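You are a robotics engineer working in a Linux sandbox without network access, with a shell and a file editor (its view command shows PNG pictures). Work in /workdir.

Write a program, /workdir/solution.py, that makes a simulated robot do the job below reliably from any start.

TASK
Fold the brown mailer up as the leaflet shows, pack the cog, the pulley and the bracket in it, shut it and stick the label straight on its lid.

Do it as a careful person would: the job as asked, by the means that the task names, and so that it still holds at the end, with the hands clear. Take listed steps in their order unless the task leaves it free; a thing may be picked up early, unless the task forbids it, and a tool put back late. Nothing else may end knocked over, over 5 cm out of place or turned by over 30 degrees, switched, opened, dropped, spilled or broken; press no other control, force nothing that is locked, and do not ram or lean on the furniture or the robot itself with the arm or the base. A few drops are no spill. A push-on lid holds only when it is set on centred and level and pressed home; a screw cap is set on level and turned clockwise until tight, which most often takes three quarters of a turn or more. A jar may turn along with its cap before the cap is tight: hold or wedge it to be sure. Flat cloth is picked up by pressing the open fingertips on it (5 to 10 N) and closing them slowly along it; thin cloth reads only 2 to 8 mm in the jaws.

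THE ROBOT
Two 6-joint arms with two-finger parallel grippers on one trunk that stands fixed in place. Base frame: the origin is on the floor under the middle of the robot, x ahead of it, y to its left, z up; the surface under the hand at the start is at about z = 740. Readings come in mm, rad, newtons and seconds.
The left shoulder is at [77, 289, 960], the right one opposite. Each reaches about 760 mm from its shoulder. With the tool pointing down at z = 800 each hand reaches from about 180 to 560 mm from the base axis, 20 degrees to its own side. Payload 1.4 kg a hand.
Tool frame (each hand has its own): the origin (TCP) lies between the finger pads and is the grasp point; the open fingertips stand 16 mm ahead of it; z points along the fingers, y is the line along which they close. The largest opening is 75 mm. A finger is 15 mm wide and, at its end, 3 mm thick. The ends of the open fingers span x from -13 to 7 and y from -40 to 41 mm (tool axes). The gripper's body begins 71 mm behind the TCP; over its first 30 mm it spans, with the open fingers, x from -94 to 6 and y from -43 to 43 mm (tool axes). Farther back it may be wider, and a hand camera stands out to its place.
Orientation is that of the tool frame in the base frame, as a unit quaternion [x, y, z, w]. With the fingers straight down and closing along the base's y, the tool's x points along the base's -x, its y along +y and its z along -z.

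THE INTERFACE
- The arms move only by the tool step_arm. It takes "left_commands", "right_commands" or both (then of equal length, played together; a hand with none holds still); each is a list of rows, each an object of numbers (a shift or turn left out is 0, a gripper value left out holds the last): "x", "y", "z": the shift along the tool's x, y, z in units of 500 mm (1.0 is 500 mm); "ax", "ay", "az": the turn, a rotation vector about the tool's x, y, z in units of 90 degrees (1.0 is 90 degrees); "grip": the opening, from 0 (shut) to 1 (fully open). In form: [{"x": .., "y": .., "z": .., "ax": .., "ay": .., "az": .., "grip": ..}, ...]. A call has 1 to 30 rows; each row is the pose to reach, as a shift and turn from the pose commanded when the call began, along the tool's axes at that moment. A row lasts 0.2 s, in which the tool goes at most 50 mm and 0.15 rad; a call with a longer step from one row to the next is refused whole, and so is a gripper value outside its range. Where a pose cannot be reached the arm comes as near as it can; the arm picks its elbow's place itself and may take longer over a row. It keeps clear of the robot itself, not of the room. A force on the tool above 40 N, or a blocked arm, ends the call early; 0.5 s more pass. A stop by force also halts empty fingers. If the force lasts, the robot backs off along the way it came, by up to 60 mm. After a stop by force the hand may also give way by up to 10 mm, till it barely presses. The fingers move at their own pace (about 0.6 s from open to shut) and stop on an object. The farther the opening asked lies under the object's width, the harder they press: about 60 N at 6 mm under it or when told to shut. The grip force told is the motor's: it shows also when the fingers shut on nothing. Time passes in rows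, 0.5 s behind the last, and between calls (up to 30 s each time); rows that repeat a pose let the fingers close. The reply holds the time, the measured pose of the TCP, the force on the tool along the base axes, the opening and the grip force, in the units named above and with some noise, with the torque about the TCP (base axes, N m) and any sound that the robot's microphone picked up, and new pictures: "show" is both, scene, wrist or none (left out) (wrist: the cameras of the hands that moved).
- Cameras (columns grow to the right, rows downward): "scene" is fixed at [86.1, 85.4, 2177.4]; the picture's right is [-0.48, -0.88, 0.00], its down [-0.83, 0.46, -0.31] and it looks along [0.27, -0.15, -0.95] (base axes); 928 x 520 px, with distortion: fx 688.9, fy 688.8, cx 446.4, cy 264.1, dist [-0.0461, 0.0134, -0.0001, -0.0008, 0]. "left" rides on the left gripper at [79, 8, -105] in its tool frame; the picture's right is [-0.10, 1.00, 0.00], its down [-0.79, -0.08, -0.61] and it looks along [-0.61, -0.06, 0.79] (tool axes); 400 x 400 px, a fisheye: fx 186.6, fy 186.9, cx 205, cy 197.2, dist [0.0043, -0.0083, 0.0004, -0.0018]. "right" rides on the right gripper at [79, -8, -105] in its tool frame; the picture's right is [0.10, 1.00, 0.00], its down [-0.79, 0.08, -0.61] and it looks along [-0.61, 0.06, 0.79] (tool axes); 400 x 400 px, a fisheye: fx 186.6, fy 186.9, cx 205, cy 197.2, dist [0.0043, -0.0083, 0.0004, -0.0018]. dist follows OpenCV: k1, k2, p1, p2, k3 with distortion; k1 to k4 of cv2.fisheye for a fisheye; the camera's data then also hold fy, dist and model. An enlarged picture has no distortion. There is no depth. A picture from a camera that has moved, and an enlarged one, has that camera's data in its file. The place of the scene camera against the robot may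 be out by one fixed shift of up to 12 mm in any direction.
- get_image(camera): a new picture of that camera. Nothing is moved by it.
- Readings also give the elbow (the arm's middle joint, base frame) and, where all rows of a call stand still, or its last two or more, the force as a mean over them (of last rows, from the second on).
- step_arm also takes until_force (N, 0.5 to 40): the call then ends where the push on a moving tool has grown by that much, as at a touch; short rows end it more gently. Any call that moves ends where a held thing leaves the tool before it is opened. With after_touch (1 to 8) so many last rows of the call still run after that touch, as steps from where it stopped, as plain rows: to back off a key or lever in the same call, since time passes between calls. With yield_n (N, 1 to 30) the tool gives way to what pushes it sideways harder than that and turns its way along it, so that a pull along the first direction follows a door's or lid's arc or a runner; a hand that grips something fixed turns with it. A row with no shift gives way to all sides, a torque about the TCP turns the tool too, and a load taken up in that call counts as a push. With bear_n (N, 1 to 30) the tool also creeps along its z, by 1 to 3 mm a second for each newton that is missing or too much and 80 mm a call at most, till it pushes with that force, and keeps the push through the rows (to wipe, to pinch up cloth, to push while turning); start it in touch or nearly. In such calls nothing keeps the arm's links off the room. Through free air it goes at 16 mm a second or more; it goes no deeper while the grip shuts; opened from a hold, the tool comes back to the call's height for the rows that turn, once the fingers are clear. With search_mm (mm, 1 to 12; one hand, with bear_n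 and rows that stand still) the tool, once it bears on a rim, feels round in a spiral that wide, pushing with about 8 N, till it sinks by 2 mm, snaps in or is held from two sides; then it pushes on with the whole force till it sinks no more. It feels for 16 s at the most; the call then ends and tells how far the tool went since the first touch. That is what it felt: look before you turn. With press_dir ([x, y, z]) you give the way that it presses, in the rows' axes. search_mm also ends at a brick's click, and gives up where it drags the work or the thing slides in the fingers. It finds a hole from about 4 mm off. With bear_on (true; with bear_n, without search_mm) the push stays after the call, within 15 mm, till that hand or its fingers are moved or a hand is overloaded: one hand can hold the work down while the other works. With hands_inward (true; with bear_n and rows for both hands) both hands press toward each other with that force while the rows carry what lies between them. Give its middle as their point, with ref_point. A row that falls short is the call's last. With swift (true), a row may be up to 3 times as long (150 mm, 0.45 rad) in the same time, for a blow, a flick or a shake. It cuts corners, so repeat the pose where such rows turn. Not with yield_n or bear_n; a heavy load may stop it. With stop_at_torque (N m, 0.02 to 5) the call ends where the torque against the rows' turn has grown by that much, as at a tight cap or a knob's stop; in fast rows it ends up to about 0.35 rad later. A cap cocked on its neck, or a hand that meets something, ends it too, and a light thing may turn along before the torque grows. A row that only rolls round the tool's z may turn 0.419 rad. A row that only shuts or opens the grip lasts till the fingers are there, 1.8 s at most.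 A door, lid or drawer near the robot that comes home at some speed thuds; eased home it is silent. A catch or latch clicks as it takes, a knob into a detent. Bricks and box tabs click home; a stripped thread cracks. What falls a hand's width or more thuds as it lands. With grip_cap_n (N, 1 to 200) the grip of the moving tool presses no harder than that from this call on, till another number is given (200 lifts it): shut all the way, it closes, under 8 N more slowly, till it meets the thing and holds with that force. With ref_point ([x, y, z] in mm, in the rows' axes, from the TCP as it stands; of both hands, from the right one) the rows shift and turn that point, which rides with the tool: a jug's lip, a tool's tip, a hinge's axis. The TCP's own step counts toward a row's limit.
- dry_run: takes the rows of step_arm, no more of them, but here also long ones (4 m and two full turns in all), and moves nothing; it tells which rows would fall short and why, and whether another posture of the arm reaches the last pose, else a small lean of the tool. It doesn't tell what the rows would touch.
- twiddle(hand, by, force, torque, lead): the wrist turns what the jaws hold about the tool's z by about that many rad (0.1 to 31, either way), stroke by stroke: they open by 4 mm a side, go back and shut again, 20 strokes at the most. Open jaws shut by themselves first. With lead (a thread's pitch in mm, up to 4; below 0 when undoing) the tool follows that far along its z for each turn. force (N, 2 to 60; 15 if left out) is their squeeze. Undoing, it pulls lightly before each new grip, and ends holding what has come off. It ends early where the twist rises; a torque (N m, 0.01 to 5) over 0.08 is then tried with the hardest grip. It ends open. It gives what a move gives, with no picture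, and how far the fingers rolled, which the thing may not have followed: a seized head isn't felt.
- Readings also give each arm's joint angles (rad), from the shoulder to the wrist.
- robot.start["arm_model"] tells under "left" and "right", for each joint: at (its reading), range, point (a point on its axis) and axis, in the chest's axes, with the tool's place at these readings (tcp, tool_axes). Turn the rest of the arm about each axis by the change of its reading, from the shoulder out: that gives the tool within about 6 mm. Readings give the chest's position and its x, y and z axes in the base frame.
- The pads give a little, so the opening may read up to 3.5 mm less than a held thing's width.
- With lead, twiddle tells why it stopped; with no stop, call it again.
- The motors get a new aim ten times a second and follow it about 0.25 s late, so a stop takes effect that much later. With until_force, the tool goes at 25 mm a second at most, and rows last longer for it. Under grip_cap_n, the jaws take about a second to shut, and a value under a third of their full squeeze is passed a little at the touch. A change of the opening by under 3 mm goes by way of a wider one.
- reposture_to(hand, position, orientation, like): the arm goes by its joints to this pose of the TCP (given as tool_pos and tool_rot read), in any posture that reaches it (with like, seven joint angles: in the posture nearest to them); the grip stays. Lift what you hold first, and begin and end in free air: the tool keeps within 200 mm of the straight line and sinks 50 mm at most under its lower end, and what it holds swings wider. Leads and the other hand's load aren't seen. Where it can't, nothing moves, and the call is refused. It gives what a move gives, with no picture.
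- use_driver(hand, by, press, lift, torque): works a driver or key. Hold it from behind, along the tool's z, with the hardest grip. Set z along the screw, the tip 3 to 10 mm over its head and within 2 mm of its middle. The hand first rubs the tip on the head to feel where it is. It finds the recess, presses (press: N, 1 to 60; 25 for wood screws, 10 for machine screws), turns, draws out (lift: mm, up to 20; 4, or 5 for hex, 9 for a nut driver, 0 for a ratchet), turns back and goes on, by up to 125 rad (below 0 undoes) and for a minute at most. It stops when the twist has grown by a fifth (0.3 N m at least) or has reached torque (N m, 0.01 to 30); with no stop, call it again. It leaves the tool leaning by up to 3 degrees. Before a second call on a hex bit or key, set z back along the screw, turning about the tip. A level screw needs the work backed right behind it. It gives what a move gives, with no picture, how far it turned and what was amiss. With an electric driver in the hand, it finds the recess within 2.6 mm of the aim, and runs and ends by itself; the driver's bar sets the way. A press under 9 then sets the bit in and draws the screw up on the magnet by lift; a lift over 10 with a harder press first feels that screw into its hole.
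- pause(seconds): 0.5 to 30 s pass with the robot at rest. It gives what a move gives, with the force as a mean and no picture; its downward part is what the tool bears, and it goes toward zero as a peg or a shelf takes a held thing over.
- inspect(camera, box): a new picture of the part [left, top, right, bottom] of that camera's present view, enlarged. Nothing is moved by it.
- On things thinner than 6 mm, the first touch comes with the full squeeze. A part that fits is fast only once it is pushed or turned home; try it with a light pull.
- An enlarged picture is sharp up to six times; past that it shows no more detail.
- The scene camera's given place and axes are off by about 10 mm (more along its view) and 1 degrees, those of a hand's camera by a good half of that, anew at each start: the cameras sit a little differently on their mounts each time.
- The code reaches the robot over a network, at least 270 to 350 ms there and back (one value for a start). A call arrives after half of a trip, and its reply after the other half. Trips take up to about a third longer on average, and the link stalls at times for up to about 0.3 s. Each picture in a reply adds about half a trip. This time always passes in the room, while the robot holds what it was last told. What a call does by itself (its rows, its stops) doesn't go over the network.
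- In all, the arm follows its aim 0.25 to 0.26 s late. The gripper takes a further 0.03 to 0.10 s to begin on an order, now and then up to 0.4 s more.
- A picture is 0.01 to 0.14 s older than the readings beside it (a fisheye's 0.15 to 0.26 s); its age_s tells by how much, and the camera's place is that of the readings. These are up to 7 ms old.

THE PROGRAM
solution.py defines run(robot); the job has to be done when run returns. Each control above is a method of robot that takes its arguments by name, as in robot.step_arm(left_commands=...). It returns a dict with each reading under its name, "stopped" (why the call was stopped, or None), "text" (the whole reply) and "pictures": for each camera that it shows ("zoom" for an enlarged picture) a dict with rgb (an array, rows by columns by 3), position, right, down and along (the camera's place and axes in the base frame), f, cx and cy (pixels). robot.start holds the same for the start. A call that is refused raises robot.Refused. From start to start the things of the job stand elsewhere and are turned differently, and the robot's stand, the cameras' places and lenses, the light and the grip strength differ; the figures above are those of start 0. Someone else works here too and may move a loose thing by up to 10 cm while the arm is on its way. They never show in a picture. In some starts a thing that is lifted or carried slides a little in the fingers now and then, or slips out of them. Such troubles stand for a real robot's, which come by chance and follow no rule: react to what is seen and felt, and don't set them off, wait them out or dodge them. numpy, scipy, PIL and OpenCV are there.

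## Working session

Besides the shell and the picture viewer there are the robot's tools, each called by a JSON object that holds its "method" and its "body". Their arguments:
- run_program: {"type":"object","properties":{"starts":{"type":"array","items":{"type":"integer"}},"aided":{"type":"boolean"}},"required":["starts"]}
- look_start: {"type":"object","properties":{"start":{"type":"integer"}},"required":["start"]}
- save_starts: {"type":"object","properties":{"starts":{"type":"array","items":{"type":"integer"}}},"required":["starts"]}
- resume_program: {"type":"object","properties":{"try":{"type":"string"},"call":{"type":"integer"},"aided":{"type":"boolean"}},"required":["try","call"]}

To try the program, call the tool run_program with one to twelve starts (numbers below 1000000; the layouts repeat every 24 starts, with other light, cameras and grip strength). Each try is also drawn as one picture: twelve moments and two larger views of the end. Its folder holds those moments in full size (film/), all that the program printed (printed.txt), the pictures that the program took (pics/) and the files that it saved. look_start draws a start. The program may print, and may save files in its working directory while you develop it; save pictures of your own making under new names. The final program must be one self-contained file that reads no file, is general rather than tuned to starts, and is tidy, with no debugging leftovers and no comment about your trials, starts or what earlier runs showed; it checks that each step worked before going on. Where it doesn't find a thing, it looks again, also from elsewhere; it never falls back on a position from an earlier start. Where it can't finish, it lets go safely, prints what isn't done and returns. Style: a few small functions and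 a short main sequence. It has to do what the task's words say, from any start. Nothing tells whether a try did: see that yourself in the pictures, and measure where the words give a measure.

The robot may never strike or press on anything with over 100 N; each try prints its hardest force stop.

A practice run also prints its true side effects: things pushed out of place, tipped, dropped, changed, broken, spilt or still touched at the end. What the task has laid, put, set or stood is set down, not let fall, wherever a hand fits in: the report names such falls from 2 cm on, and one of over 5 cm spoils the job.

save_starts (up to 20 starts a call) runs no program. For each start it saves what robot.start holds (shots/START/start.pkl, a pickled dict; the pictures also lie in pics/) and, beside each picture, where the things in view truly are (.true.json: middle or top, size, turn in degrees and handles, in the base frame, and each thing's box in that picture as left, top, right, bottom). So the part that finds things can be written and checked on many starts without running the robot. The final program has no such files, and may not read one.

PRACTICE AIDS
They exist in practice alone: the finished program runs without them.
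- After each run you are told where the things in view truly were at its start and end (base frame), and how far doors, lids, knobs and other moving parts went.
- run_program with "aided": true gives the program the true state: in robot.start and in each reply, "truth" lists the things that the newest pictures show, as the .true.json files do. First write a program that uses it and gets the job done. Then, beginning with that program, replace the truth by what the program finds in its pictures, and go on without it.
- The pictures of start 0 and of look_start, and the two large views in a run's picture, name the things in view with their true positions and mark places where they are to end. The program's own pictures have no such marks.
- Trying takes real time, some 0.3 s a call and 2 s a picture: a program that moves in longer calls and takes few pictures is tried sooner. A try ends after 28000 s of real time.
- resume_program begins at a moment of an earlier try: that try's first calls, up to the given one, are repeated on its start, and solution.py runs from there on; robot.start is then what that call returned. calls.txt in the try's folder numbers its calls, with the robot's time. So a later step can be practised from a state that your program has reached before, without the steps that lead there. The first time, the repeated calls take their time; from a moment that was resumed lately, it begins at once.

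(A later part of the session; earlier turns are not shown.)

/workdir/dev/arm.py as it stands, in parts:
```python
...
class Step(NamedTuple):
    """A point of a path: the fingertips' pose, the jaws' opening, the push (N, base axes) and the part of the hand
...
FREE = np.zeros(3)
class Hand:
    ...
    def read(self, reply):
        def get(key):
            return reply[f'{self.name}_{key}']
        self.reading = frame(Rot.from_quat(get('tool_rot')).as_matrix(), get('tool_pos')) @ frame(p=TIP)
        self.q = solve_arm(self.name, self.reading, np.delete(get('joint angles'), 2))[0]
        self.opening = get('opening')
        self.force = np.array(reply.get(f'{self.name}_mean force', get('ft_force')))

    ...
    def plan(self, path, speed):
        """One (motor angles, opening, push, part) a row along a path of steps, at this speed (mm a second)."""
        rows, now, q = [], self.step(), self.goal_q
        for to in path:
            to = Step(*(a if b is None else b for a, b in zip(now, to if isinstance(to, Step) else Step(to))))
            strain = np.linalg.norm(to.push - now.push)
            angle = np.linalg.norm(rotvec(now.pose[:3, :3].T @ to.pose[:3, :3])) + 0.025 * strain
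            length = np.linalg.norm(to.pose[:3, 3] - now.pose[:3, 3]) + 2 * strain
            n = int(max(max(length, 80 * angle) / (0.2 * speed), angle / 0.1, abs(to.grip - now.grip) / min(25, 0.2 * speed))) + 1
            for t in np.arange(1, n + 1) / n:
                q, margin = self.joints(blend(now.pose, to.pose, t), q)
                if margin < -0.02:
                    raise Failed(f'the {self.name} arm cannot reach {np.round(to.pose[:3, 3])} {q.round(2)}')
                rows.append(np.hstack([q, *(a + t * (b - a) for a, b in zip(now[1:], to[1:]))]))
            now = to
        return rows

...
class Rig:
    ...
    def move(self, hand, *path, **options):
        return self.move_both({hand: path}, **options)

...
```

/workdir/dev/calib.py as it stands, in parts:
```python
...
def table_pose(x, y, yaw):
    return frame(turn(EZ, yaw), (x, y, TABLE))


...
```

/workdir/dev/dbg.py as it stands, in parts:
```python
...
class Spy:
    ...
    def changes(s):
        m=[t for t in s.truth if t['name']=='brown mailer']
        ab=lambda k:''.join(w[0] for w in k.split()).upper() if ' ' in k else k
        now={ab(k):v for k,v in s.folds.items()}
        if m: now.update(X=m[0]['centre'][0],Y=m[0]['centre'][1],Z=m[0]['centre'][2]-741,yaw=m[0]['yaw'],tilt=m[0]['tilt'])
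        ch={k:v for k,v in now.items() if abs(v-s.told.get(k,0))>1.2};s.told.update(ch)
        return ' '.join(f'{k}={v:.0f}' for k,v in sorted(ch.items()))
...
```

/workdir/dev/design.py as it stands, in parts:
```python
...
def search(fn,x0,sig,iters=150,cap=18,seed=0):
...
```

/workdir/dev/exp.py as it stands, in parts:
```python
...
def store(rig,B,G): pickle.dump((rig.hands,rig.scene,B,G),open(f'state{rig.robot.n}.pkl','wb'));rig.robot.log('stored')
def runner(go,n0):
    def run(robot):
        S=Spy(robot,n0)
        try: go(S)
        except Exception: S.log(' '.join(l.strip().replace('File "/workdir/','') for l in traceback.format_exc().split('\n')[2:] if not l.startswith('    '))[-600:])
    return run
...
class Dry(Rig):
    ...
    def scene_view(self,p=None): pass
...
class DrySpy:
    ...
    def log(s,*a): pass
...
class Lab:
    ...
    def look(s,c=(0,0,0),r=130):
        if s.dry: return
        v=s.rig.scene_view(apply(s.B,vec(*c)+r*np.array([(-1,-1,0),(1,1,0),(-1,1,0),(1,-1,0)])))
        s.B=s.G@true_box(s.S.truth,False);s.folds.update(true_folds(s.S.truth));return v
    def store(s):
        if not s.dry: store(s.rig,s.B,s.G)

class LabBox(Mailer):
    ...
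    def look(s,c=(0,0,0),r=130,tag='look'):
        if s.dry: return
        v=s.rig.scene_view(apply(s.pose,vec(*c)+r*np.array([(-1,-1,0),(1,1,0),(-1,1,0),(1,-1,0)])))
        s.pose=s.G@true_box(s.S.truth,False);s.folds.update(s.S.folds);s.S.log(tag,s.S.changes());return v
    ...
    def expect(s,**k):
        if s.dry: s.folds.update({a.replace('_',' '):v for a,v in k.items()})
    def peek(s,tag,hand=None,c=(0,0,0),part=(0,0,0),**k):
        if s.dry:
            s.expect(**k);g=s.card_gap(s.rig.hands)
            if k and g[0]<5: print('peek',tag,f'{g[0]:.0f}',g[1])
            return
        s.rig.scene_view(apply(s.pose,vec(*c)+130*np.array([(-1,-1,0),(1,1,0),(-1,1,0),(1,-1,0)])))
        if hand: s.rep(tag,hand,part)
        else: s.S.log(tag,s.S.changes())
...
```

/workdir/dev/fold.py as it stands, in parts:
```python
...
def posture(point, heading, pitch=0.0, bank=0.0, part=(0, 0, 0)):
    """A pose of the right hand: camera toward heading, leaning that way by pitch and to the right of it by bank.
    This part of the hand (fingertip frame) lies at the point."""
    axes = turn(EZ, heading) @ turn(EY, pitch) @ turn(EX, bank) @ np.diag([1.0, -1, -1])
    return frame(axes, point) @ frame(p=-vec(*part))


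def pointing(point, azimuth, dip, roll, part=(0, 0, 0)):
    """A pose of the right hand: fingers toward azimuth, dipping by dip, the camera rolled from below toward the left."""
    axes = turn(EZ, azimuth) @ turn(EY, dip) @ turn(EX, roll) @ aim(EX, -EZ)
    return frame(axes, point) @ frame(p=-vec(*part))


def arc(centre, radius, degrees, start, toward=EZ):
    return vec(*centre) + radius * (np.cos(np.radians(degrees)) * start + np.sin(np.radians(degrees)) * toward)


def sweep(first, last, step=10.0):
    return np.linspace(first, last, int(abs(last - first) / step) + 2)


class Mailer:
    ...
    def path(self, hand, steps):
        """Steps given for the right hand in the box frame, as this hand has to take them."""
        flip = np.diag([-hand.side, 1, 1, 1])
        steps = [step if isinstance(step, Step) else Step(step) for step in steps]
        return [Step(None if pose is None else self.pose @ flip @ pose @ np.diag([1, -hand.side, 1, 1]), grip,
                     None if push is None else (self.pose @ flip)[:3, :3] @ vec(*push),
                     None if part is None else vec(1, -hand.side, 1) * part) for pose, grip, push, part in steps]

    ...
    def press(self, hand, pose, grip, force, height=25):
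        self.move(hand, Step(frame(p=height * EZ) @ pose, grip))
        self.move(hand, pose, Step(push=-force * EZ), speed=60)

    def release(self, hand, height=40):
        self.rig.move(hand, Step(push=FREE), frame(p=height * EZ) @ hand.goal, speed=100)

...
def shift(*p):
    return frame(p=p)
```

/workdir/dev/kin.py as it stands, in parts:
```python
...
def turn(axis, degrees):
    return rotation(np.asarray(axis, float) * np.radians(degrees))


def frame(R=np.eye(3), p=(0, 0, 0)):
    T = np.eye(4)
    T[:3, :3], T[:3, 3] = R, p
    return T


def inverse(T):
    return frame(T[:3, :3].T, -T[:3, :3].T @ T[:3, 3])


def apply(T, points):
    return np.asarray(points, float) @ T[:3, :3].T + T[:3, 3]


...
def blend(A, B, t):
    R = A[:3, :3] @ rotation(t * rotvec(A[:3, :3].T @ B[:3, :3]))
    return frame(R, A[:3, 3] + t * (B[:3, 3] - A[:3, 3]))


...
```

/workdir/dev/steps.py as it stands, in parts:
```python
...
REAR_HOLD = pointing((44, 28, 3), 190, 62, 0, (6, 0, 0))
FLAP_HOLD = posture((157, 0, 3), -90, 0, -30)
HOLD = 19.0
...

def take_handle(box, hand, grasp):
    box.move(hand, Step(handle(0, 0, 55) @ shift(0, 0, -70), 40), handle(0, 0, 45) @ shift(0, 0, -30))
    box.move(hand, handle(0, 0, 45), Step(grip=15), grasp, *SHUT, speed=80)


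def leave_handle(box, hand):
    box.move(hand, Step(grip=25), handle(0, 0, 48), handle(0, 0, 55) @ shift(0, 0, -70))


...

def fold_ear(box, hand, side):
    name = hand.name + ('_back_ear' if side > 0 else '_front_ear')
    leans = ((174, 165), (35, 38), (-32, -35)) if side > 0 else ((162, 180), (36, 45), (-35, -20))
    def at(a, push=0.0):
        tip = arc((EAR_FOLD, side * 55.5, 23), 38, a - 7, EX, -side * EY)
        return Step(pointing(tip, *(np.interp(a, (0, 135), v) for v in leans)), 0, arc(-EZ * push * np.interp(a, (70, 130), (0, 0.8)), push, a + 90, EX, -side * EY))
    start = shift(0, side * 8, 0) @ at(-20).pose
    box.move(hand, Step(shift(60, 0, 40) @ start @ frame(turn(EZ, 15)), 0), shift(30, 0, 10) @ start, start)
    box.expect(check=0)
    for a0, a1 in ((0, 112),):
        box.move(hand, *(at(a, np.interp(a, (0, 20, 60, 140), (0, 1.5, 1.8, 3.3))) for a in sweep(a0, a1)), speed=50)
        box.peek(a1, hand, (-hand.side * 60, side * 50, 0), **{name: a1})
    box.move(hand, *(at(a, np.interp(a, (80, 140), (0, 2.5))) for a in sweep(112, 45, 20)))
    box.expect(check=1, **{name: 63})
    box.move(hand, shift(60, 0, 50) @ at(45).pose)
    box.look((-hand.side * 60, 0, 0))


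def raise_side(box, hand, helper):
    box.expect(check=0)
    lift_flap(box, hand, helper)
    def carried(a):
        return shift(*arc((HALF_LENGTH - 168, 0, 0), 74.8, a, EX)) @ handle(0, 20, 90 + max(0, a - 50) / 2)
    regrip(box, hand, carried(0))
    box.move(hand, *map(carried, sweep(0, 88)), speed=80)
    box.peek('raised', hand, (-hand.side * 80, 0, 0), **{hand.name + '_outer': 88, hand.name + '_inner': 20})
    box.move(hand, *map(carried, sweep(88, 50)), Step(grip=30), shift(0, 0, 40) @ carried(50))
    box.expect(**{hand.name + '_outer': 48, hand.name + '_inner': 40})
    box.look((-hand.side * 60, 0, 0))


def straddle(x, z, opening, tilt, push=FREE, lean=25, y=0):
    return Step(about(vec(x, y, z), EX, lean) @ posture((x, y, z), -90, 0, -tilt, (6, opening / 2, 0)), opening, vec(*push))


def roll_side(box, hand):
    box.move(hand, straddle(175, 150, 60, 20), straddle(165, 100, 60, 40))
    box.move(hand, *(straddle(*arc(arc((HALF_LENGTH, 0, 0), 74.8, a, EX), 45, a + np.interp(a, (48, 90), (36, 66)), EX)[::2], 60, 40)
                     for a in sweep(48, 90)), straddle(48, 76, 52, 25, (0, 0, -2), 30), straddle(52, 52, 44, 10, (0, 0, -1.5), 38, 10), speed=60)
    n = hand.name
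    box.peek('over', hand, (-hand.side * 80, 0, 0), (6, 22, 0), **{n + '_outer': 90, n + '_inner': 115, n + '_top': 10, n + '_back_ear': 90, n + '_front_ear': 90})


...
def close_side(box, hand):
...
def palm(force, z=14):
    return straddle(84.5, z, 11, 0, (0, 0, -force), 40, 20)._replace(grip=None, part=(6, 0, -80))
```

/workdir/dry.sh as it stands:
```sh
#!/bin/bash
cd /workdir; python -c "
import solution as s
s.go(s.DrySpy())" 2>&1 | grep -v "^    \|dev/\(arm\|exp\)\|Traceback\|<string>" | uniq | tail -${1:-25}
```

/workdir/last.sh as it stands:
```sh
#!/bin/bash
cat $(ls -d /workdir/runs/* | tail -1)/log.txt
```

```bash
cd /workdir; python - <<'E'
s=open('dev/steps.py').read()
i=s.index('def fold_ear');j=s.index('def raise_side')
s=s[:i]+'''def fold_ear(box, hand, side):
    name = hand.name + ('_back_ear' if side > 0 else '_front_ear')
    leans = ((171, 174), (29, 37), (-30, -45)) if side > 0 else ((151, 179), (32, 47), (-23, -28))
    def at(a, push=0.0):
        tip = arc((EAR_FOLD, side * 54.5, 27), 38, a - 7, EX, -side * EY)
        return Step(pointing(tip, *(np.interp(a, (0, 112), v) for v in leans)), 0, arc(FREE, push, a + 90, EX, -side * EY))
    start = at(-26 if side > 0 else -36).pose
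    box.move(hand, Step(shift(70, 0, 50) @ start, 0), shift(30, 0, 15) @ start, start)
    box.expect(check=0)
    for a0, a1 in ((0, 60), (60, 118)):
        box.move(hand, *(at(a, np.interp(a, (0, 20, 60, 140), (0, 1.5, 1.8, 2.5))) for a in sweep(a0, a1)), speed=50)
        box.peek(a1, hand, (-hand.side * 30, side * 60, 0), **{name: a1})
    box.move(hand, *(at(a, np.interp(a, (60, 118), (0, 1.5))) for a in sweep(118, 45, 20)))
    box.expect(check=1, **{name: 60})
    box.move(hand, shift(70, 0, 50) @ at(45).pose)
    box.look((-hand.side * 30, side * 60, 0))


'''+s[j:]
s=s.replace("FLAP_HOLD = posture((157, 0, 3), -90, 0, -30)","BOX_HOLD = posture((24, 8, 3), -90, 36, -3, (6, 0, 0))")
open('dev/steps.py','w').write(s)
E
cat > solution.py <<'E'
import sys; sys.path.insert(0,'/workdir/dev')
from exp import *
def go(S):
    m=LabBox(S,'/workdir/runs/044_start14/state485.pkl');L,R=m.rig.hands
    m.look();m.expect(back=80)
    m.move(R,shift(150,-10,90)@BOX_HOLD)
    m.press(R,BOX_HOLD,0,15,80);leave_handle(m,L);m.look();m.store()
    fold_ear(m,L,1);fold_ear(m,L,-1);m.store()
    m.release(R,90);m.move(R,shift(170,-10,90)@BOX_HOLD);m.move(L,shift(150,-10,90)@BOX_HOLD);m.press(L,BOX_HOLD,0,HOLD,90);m.look()
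    fold_ear(m,R,1);fold_ear(m,R,-1);m.store()
    raise_side(m,R,L);m.store()
    c=(70,0,0)
    roll_side(m,R);m.store()
    close_side(m,R);m.store()
    m.move(R,palm(0));m.move(R,Step(grip=30),Step(),straddle(75,35,30,0,lean=40),speed=80);m.look(c);m.look();m.store()
run=runner(go,485)
E
./dry.sh | grep -v "close_side\|peek [1p]"
```

```text
  File "/workdir/solution.py", line 10, in go
  File "/workdir/dev/steps.py", line 147, in fold_ear
  File "/workdir/dev/fold.py", line 38, in move
arm.Failed: the right arm cannot reach [ 410. -191.  817.] [-0.07  0.41  2.22  0.43  0.56 -2.09]
fold_ear:140 ['card -1 l:body~left inner']
peek 60 2 l:body~left inner
fold_ear:147 ['margin 0.00']
fold_ear:140 ['margin 0.03']
go:9 ['body -24 cam']
fold_ear:140 ['body -20 cam', 'card 3 r:body~right wing']
fold_ear:143 ['body -20 cam']
fold_ear:145 ['body -20 cam']
```

```bash
cd /workdir; python - <<'E'
s=open('dev/arm.py').read()
s=s.replace("""            to = Step(*(a if b is None else b for a, b in zip(now, to if isinstance(to, Step) else Step(to))))
""","""            to = to if isinstance(to, Step) else Step(to)
            to = Step(*(a if b is None else b for a, b in zip(now if to.push is None else now._replace(part=FREE), to)))
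""")
open('dev/arm.py','w').write(s)
s=open('dev/steps.py').read()
s=s.replace("((171, 174), (29, 37), (-30, -45))","((171, 172), (29, 35), (-15, -32))")
open('dev/steps.py','w').write(s)
E
./dry.sh | grep -v "close_side\|peek [1p]"
```

```text
fold_ear:140 ['table 1 cam', 'card -1 l:f+2~left wing']
fold_ear:143 ['table 1 cam']
fold_ear:140 ['margin 0.03']
fold_ear:140 ['table 1 cam', 'card -1 r:f-2~right wing']
fold_ear:143 ['table 1 cam']
fold_ear:140 ['margin 0.01']
raise_side:157 ['arms 1 j5 body']
raise_side:159 ['arms 1 j5 body']
go:15 ['arms 1 j5 j5']
go:15 ['arms 2 j5 j5']
```

```bash
cd /workdir; cat > t20.py <<'E'
import sys; sys.path.insert(0,'dev')
from design import *
F={'left inner':40,'right inner':40,'front':83,'back':81}
def fn(x):
    az0,d0,r0,az1,d1,r1,z=x
    for a in (-26,10,45,80,118):
        o=[np.interp(a,(0,112),v) for v in ((az0,az1),(d0,d1),(r0,r1))]
        p=arc((EAR_FOLD,54.5,z),39,a-7,EX,-EY)
        f={**F,'right back ear':max(a,-8)}
        yield table_pose(390,0,-90),None,Step(pointing(p,*o),0),f,('right back ear!',) if a>0 else ()
for seed in (0,1):search(fn,(173,31,-25,172,35,-32,24),(8,5,20,15,8,20,3),iters=150,cap=10,seed=seed)
E
time python t20.py
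```

```text
x [162.  32. -42. 163.  45. -29.  28.] cost 15.5
   r:f-0~right back ear -1, r:body~right wing 8, r:body~right inner 10, r:cam~table 27
   r:body~right inner 8, r:body~right wing 26, r:cam~table 28, r:body~right front ear 43
   r:body~right inner 22, r:body~right wing 31, r:body~right front ear 35, r:cam~table 35
   r:cam~right inner 19, r:body~right front ear 23, r:body~right wing 30, r:f+2~front 35
   r:cam~right inner 9, r:body~right front ear 18, r:body~right wing 18, r:body~front 24
x [157.  33. -43. 174.  37. -41.  29.] cost 15.7
   r:f+1~right back ear -1, r:body~right wing 8, r:body~right inner 15, r:f+0~back 30
   r:body~right inner 10, r:body~right wing 28, r:cam~table 32, r:body~right front ear 39
   r:body~right inner 15, r:body~right front ear 33, r:cam~table 34, r:body~right wing 35
   r:cam~right inner 18, r:body~right front ear 25, r:body~right wing 30, r:f+2~front 33
   r:cam~right inner 11, r:body~right wing 14, r:body~right front ear 18, r:f+2~front 26
real	0m14.889s
user	0m14.809s
sys	0m0.125s
```

```bash
cd /workdir; python - <<'E'
s=open('dev/steps.py').read()
s=s.replace("((171, 172), (29, 35), (-15, -32))","((168, 166), (32, 41), (-40, -30))").replace("side * 54.5, 27), 38","side * 55.5, 28), 39").replace("-26 if side > 0","-30 if side > 0")
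s=s.replace("posture((24, 8, 3), -90, 36, -3, (6, 0, 0))","posture((32, 8, 3), -90, 36, -7, (6, 0, 0))")
s=s.replace("Step(shift(70, 0, 50) @ start, 0), shift(30, 0, 15) @ start","Step(shift(60, 0, 45) @ start @ frame(turn(EZ, 12)), 0), shift(28, 0, 15) @ start")
s=s.replace('''def take_handle(''','''def carry(box, hand, target):
    """Slide the blank to a new place by its pinched flap."""
    grasp = inverse(box.pose) @ hand.goal
    box.rig.move(hand, *(blend(box.pose, target, t) @ grasp for t in np.linspace(0, 1, 5)), speed=80)
    box.pose = target


def take_handle(''')
open('dev/steps.py','w').write(s)
E
sed -i 's/m.look();m.expect(back=80)/m.look();m.expect(back=80,left_inner=40);carry(m,L,table_pose(392,20,-90));m.look()/' solution.py; ./dry.sh | grep -v "close_side\|peek [1p]"
```

```text
fold_ear:147 ['card 3 l:body~left wing']
fold_ear:147 ['margin 0.06']
fold_ear:147 ['card 3 r:body~right wing']
fold_ear:147 ['margin 0.07']
raise_side:164 ['arms 6 j5 body']
raise_side:166 ['arms 6 j5 body']
```

{"method": "resume_program", "body": {"try": "044_start14", "call": 485, "aided": true}}

```text
start 14: the program ran to its end; ended at 742 s after 76 calls; force stops 0; side effects: post box back is still touched; post box right inner is still touched; picture: runs/047_start14/film.png
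truly, at the start (base frame, mm): brown mailer middle [342.0, 29.0, 741.0], turned -108.0 degrees; cog middle [511.0, 156.0, 748.0], turned -55.0 degrees; brown mailer inside top [346.0, 28.0, 743.0], turned -108.0 degrees; pulley middle [432.0, 298.0, 748.0], turned 138.0 degrees; bracket middle [541.0, 264.0, 748.0], turned -125.0 degrees; label middle [510.0, -414.0, 815.0], turned -96.0 degrees; brown mailer right outer wall middle [302.0, -92.0, 741.0], turned to -0.0 degrees (shut 90.0, open 0.0); brown mailer right wall top middle [290.0, -127.0, 741.0], turned to -0.0 degrees (shut 90.0, open 0.0); brown mailer right inner wall middle [279.0, -162.0, 741.0], turned to -0.0 degrees (shut 90.0, open 0.0); brown mailer right back ear middle [387.0, -104.0, 741.0], turned to 0.0 degrees (shut 90.0, open 0.0); brown mailer right front ear middle [227.0, -51.0, 741.0], turned to -0.0 degrees (shut 90.0, open 0.0); brown mailer back wall middle [424.0, 2.0, 741.0], turned to -0.0 degrees (shut 90.0, open 0.0); brown mailer right lid wing middle [469.0, -126.0, 741.0], turned to 0.0 degrees (shut 90.0, open 0.0); brown mailer front wall middle [262.0, 56.0, 741.0], turned to 0.0 degrees (shut 90.0, open 0.0); brown mailer lid middle [503.0, -24.0, 741.0], turned to -0.0 degrees (shut 90.0, open 0.0); brown mailer left back ear middle [458.0, 110.0, 741.0], turned to 0.0 degrees (shut 90.0, open 0.0)
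truly, at the end (base frame, mm): brown mailer middle [360.0, -1.0, 741.0], turned -110.0 degrees; cog middle [511.0, 156.0, 748.0], turned -55.0 degrees; brown mailer inside top [364.0, -3.0, 743.0], turned -110.0 degrees; pulley middle [432.0, 298.0, 748.0], turned 138.0 degrees; bracket middle [541.0, 264.0, 748.0], turned -125.0 degrees; label middle [510.0, -414.0, 815.0], turned -96.0 degrees; brown mailer left back ear middle [439.0, 76.0, 780.0], turned to 64.9 degrees (shut 90.0, open 0.0); brown mailer right back ear middle [373.0, -111.0, 780.0], turned to 65.2 degrees (shut 90.0, open 0.0); brown mailer back wall middle [424.0, -24.0, 772.0], turned to 62.0 degrees (shut 90.0, open 0.0); brown mailer left outer wall middle [403.0, 119.0, 742.0], turned to 0.0 degrees (shut 90.0, open 0.0); brown mailer lid middle [461.0, -37.0, 846.0], turned to 0.0 degrees (shut 90.0, open 0.0); brown mailer right inner wall middle [324.0, -104.0, 808.0], turned to 106.2 degrees (shut 90.0, open 0.0); brown mailer right lid wing middle [425.0, -138.0, 845.0], turned to -1.4 degrees (shut 90.0, open 0.0); brown mailer right outer wall middle [322.0, -110.0, 768.0], turned to 49.7 degrees (shut 90.0, open 0.0); brown mailer left front ear middle [337.0, 126.0, 771.0], turned to 5.3 degrees (shut 90.0, open 0.0); brown mailer front wall middle [297.0, 21.0, 772.0], turned to 63.1 degrees (shut 90.0, open 0.0)
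truly, parts that move: brown mailer right outer wall turns from 90 (shut) to 0 (open) degrees: -0 at the start, -0 to 81.4 on the way, 49.7 at the end; brown mailer right wall top turns from 90 (shut) to 0 (open) degrees: -0 at the start, -0 to 14.4 on the way, 9.2 at the end; brown mailer right inner wall turns from 90 (shut) to 0 (open) degrees: -0 at the start, -0 to 106.9 on the way, 106.2 at the end; brown mailer right back ear turns from 90 (shut) to 0 (open) degrees: 0 at the start, -20.8 to 120.4 on the way, 65.2 at the end; brown mailer right front ear turns from 90 (shut) to 0 (open) degrees: -0 at the start, -35.9 to 83.3 on the way, 77.9 at the end; brown mailer back wall turns from 90 (shut) to 0 (open) degrees: -0 at the start, -0 to 145.6 on the way, 62 at the end; brown mailer right lid wing turns from 90 (shut) to 0 (open) degrees: 0 at the start, -1.5 to 0.7 on the way, -1.4 at the end; brown mailer front wall turns from 90 (shut) to 0 (open) degrees: 0 at the start, 0 to 149.6 on the way, 63.1 at the end
```

```bash
cd /workdir; ./last.sh
```

```text
#486 look 
#488 look X=383 Y=17
#493 look LI=39 back=81
#493 stored
#496 60 113 24 28 | 112 21 28 | F 0.8 1.2 -1.5 | LBE=62 back=88
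#498 118 76 19 28 | 73 27 34 | F 1.0 -0.4 1.4 | LBE=124 back=78
#501 look LBE=65
#504 60 113 -24 28 | 114 -38 22 | F 2.1 -6.0 2.1 | LFE=28 front=95
#506 118 76 -19 28 | 85 -51 16 | F 1.4 -1.6 0.4 | LFE=24 LT=1 X=385 Y=15 yaw=-92
#509 look LFE=5 X=387 front=84 yaw=-94
#509 stored
#515 look 
#518 60 113 24 28 | 110 22 30 | F 0.9 2.1 -0.2 | RBE=67
#520 118 76 19 28 | 72 24 34 | F 1.4 -0.8 0.2 | RBE=120 back=71
#523 look RBE=63
#526 60 113 -24 28 | 114 -40 21 | F 3.3 -4.3 0.0 | RFE=28 front=95
#528 118 76 -19 28 | 89 -54 12 | F 5.2 -4.7 1.2 | X=389 Y=17
#531 look RFE=6 X=391 front=84 yaw=-91
#531 stored
#539 raised 81 0 120 | 89 1 113 | F 5.8 -3.4 -3.0 | RBE=85 RFE=83 RI=27 RO=81 RT=2 back=66 front=49
#541 look RFE=54 RI=40 RW=-2 front=64
#541 stored
#544 over 52 10 52 | 35 28 76 | F -0.4 -0.6 6.4 | RBE=80 RFE=78 RI=104 RO=72 RT=12 front=56
#544 stored
#546 150 65 15 33 | 38 42 68 | F -0.3 0.4 8.2 | 
#548 172 80 20 26 | 50 51 63 | F -1.6 -0.0 8.3 | RI=106 RT=10
#550 180 85 20 22 | 53 52 61 | F -1.7 -0.2 7.3 | 
#553 p10 85 20 11 | 48 56 53 | F -3.0 -0.8 16.4 | RBE=93 RO=77 RT=8
#554 STOPPED stopped in row 3 (right hand): the arm was blocked (hand on something outside); the commanded pose is now the measured one
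#555 p18 33 64 59 | 33 64 59 | F -0.3 0.4 0.9 | RBE=76 RO=62 RT=9 X=388 Y=27 front=60
#556 STOPPED stopped in row 17 (right hand): the arm was blocked (hand on something outside); the commanded pose is now the measured one
#557 p26 36 65 62 | 36 65 62 | F 1.4 -0.8 2.6 | RBE=70 RO=54 X=383 back=64 front=62 yaw=-94
#557 stored
#560 look RBE=65 RO=50 X=360 Y=-1 back=62 front=63 lid=0 yaw=-110
#561 look 
#561 stored
```

```bash
cd /workdir; cat >> dev/steps.py <<'E'


def square_walls(box, hand):
    def front(a, push=0.0):
        return Step(posture(arc((72, -53, 1), 55, a, -EY), -75, 22, -22, (-6, 0, 0)), 0, push * EY)
    def back(a, push=0.0):
        return Step(pointing(arc((62, HALF_DEPTH + 3, 1), 185, a, EY), 165, 45, 100, (6, 0, 0)), 0, -push * EY)
    box.move(hand, shift(140, -130, 60) @ back(55).pose, Step(shift(110, 0, 0) @ back(55).pose, 0), back(55))
    box.expect(check=0)
    box.move(hand, back(75, 0.2), back(92, 0.5), speed=60)
    box.peek('back', hand, (0, 70, 0), (6, 0, 0), back=90)
    box.move(hand, back(65), shift(110, 0, 20) @ back(65).pose, shift(140, -130, 60) @ back(55).pose)
    box.expect(check=1, back=80)
    box.look((0, 70, 0))
    box.move(hand, shift(20, 0, 110) @ front(50).pose, front(50))
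    box.move(hand, front(75, 0.5), front(90, 1.5), speed=40)
    box.peek('front', hand, (0, -70, 0), (-6, 0, 0), front=90)
    box.move(hand, front(60), shift(20, 0, 110) @ front(55).pose)
    box.look((0, -70, 0))
E
python - <<'E'
s=open('/workdir/dev/exp.py').read()
s+='''    def all(s,tag='all'):
        if s.dry: return
        for c in ((0,-70,0),(0,90,30),(90,0,0),(-90,0,0)):
            s.rig.scene_view(apply(s.pose,vec(*c)+45*np.array([(-1,-1,0),(1,1,0),(-1,1,0),(1,-1,0)])))
        s.S.log(tag,s.S.changes())
'''
open('/workdir/dev/exp.py','w').write(s)
E
cat > solution.py <<'E'
import sys; sys.path.insert(0,'/workdir/dev')
from exp import *
def go(S):
    m=LabBox(S,'/workdir/runs/037_start14/state531.pkl');L,R=m.rig.hands
    c=(70,0,0);m.look(c)
    m.move(R,straddle(230,150,30,10));m.release(L,60);m.press(L,BOX_HOLD,0,HOLD,60)
    square_walls(m,R);m.all();m.store()
    roll_side(m,R);m.all();m.store()
    close_side(m,R);m.all();m.store()
    m.move(R,palm(0));m.move(R,Step(grip=30),Step(),straddle(75,35,30,0,lean=40),speed=80);m.look(c);m.all();m.store()
run=runner(go,531)
E
./dry.sh | grep -v "close_side\|peek [1p]"
```

```text
go:6 ['body 6 cam']
square_walls:215 ['body 6 cam']
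square_walls:217 ['body 6 cam']
peek back -1 l:f+2~lid
square_walls:219 ['body 6 cam']
square_walls:222 ['body -4 cam', 'card -1 r:f+2~right inner']
square_walls:223 ['body 6 cam', 'card -1 r:f+2~right inner']
peek front -1 r:f+2~right inner
square_walls:225 ['body 6 cam', 'card -1 r:f+2~right inner']
roll_side:176 ['body 6 cam']
roll_side:177 ['body 6 cam', 'card -1 r:body~right inner']
go:10 ['body 6 cam', 'card -1 r:body~right top']
go:10 ['body 6 cam', 'card 1 r:body~right top']
```

{"method": "resume_program", "body": {"try": "037_start14", "call": 531, "aided": true}}

```text
start 14: the program ran to its end; ended at 758 s after 50 calls; force stops 0; side effects: post box left side is still touched; post box left back ear is still touched; post box right inner is still touched; picture: runs/048_start14/film.png
truly, at the start (base frame, mm): brown mailer middle [342.0, 29.0, 741.0], turned -108.0 degrees; cog middle [511.0, 156.0, 748.0], turned -55.0 degrees; brown mailer inside top [346.0, 28.0, 743.0], turned -108.0 degrees; pulley middle [432.0, 298.0, 748.0], turned 138.0 degrees; bracket middle [541.0, 264.0, 748.0], turned -125.0 degrees; label middle [510.0, -414.0, 815.0], turned -96.0 degrees; brown mailer right outer wall middle [302.0, -92.0, 741.0], turned to -0.0 degrees (shut 90.0, open 0.0); brown mailer right wall top middle [290.0, -127.0, 741.0], turned to -0.0 degrees (shut 90.0, open 0.0); brown mailer right inner wall middle [279.0, -162.0, 741.0], turned to -0.0 degrees (shut 90.0, open 0.0); brown mailer right back ear middle [387.0, -104.0, 741.0], turned to 0.0 degrees (shut 90.0, open 0.0); brown mailer right front ear middle [227.0, -51.0, 741.0], turned to -0.0 degrees (shut 90.0, open 0.0); brown mailer back wall middle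 [424.0, 2.0, 741.0], turned to -0.0 degrees (shut 90.0, open 0.0); brown mailer right lid wing middle [469.0, -126.0, 741.0], turned to 0.0 degrees (shut 90.0, open 0.0); brown mailer front wall middle [262.0, 56.0, 741.0], turned to 0.0 degrees (shut 90.0, open 0.0); brown mailer lid middle [503.0, -24.0, 741.0], turned to -0.0 degrees (shut 90.0, open 0.0); brown mailer left back ear middle [458.0, 110.0, 741.0], turned to 0.0 degrees (shut 90.0, open 0.0)
truly, at the end (base frame, mm): brown mailer middle [347.0, -78.0, 741.0], turned -97.0 degrees; cog middle [511.0, 156.0, 748.0], turned -55.0 degrees; pulley middle [432.0, 298.0, 748.0], turned 138.0 degrees; bracket middle [541.0, 264.0, 748.0], turned -125.0 degrees; label middle [510.0, -414.0, 815.0], turned -96.0 degrees; brown mailer left outer wall middle [363.0, 49.0, 741.0], turned to -0.0 degrees (shut 90.0, open 0.0); brown mailer left back ear middle [413.0, 19.0, 779.0], turned to 51.2 degrees (shut 90.0, open 0.0); brown mailer right inner wall middle [338.0, -151.0, 803.0], turned to 106.7 degrees (shut 90.0, open 0.0); brown mailer left wall top middle [368.0, 86.0, 742.0], turned to 0.6 degrees (shut 90.0, open 0.0); brown mailer back wall middle [416.0, -86.0, 771.0], turned to 58.3 degrees (shut 90.0, open 0.0); brown mailer left front ear middle [312.0, 27.0, 780.0], turned to 65.8 degrees (shut 90.0, open 0.0); brown mailer right back ear middle [385.0, -175.0, 781.0], turned to 83.3 degrees (shut 90.0, open 0.0); brown mailer right outer wall middle [335.0, -176.0, 775.0], turned to 79.7 degrees (shut 90.0, open 0.0); brown mailer left inner wall middle [372.0, 115.0, 762.0], turned to 37.9 degrees (shut 90.0, open 0.0); brown mailer front wall middle [281.0, -69.0, 771.0], turned to 62.1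 degrees (shut 90.0, open 0.0); brown mailer right wall top middle [334.0, -182.0, 812.0], turned to 15.7 degrees (shut 90.0, open 0.0)
truly, parts that move: brown mailer right outer wall turns from 90 (shut) to 0 (open) degrees: -0 at the start, -0 to 108.3 on the way, 79.7 at the end; brown mailer right wall top turns from 90 (shut) to 0 (open) degrees: -0 at the start, -0 to 25.2 on the way, 15.7 at the end; brown mailer right inner wall turns from 90 (shut) to 0 (open) degrees: -0 at the start, -0 to 129.9 on the way, 106.7 at the end; brown mailer right back ear turns from 90 (shut) to 0 (open) degrees: 0 at the start, 0 to 143.5 on the way, 83.3 at the end; brown mailer right front ear turns from 90 (shut) to 0 (open) degrees: -0 at the start, -0 to 147.2 on the way, 87.7 at the end; brown mailer back wall turns from 90 (shut) to 0 (open) degrees: -0 at the start, -0 to 88.6 on the way, 58.3 at the end; brown mailer right lid wing turns from 90 (shut) to 0 (open) degrees: 0 at the start, 0 to 0.6 on the way, 0.6 at the end; brown mailer front wall turns from 90 (shut) to 0 (open) degrees: 0 at the start, 0 to 92.7 on the way, 62.1 at the end
```

```bash
cd /workdir; ./last.sh
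```

```text
#532 look 
#539 back 62 48 186 | 64 49 183 | F -0.3 3.6 0.1 | RBE=75 back=89 lid=6
#541 look back=73 lid=1
#542 right hand OOR: row 13 (row 13: the arm would meet the robot's body; short by 6.0 mm and 0.0 rad)
#544 front 72 -53 56 | 74 -58 52 | F 0.3 -1.7 -0.4 | RO=32 front=93
#546 look front=78
#550 all 
#550 stored
#552 the left forearm leant on something, up to 5 N
#553 over 52 10 52 | 15 16 94 | F 3.5 -13.0 20.9 | RBE=142 RI=26 RO=107 RT=9 back=64 front=67
#557 all RBE=138 RFE=145 RO=108 RT=6 X=370 back=59 front=63
#557 stored
#558 the left forearm leant on something, up to 14 N
#559 150 65 15 33 | 30 35 58 | F -1.8 -1.7 6.9 | RBE=106 RFE=109 RI=110 RO=99 RT=13 X=375 Y=-8 back=56 front=61 yaw=-87
#561 172 80 20 26 | 56 30 38 | F -3.0 1.0 3.3 | RBE=90 RFE=90 RI=130 RO=90 RT=23
#563 180 85 20 22 | 61 31 35 | F -3.3 -1.4 2.1 | RT=25
#565 the right forearm leant on something, up to 4 N
#566 p10 85 20 11 | 56 32 25 | F -4.6 -0.9 8.2 | RI=127
#567 STOPPED stopped in row 3 (right hand): the arm was blocked (forearm on the other arm); the commanded pose is now the measured one
#567 the right forearm leant on something, up to 6 N
#568 p18 43 38 28 | 43 38 28 | F -0.5 -0.2 0.7 | RBE=86 RFE=86 RI=114 RO=85 RT=16 X=379 Y=-25
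#569 right hand OOR: row 1 (row 1: the arm would meet the other arm; short by 12.0 mm and 0.035 rad)
#570 p26 46 35 26 | 46 35 26 | F -0.5 0.1 0.9 | Y=-27
#574 all 
#574 stored
#577 look LBE=51 LFE=66 LI=38 RBE=83 RFE=88 RI=107 RO=80 RT=17 X=348 Y=-77 back=58 yaw=-97
#581 all 
#581 stored
```

```bash
cd /workdir; ls; ls dev; cat solution.py; wc -l dev/*.py
```

```text
dev
dry.sh
e_front.py
last.sh
mont.sh
pics
runs
shots
solution.py
start0
t1.py
t10.py
t11.py
t12.py
t13.py
t14.py
t15.py
t16.py
t17.py
t18.py
t19.py
t2.py
t20.py
t21.py
t3.py
t4.py
t5.py
t6.py
t7.py
t8.py
t9.py
tile.py
v
__pycache__
arm.py
box.py
cal14.pkl
cal23.pkl
calib.py
cam.py
dbg.py
design.py
exp.py
fold.py
kin.py
shape.py
steps.py
steps_old1.py
import sys; sys.path.insert(0,'/workdir/dev')
from exp import *
def go(S):
    m=LabBox(S,'/workdir/runs/037_start14/state531.pkl');L,R=m.rig.hands
    c=(70,0,0);m.look(c)
    m.move(R,straddle(230,150,30,10));m.release(L,60);m.press(L,BOX_HOLD,0,HOLD,60)
    square_walls(m,R);m.all();m.store()
    roll_side(m,R);m.all();m.store()
    close_side(m,R);m.all();m.store()
    m.move(R,palm(0));m.move(R,Step(grip=30),Step(),straddle(75,35,30,0,lean=40),speed=80);m.look(c);m.all();m.store()
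run=runner(go,531)
  201 dev/arm.py
   82 dev/box.py
   77 dev/calib.py
  128 dev/cam.py
   59 dev/dbg.py
   48 dev/design.py
  108 dev/exp.py
   63 dev/fold.py
  113 dev/kin.py
   53 dev/shape.py
  226 dev/steps.py
  169 dev/steps_old1.py
 1327 total
```

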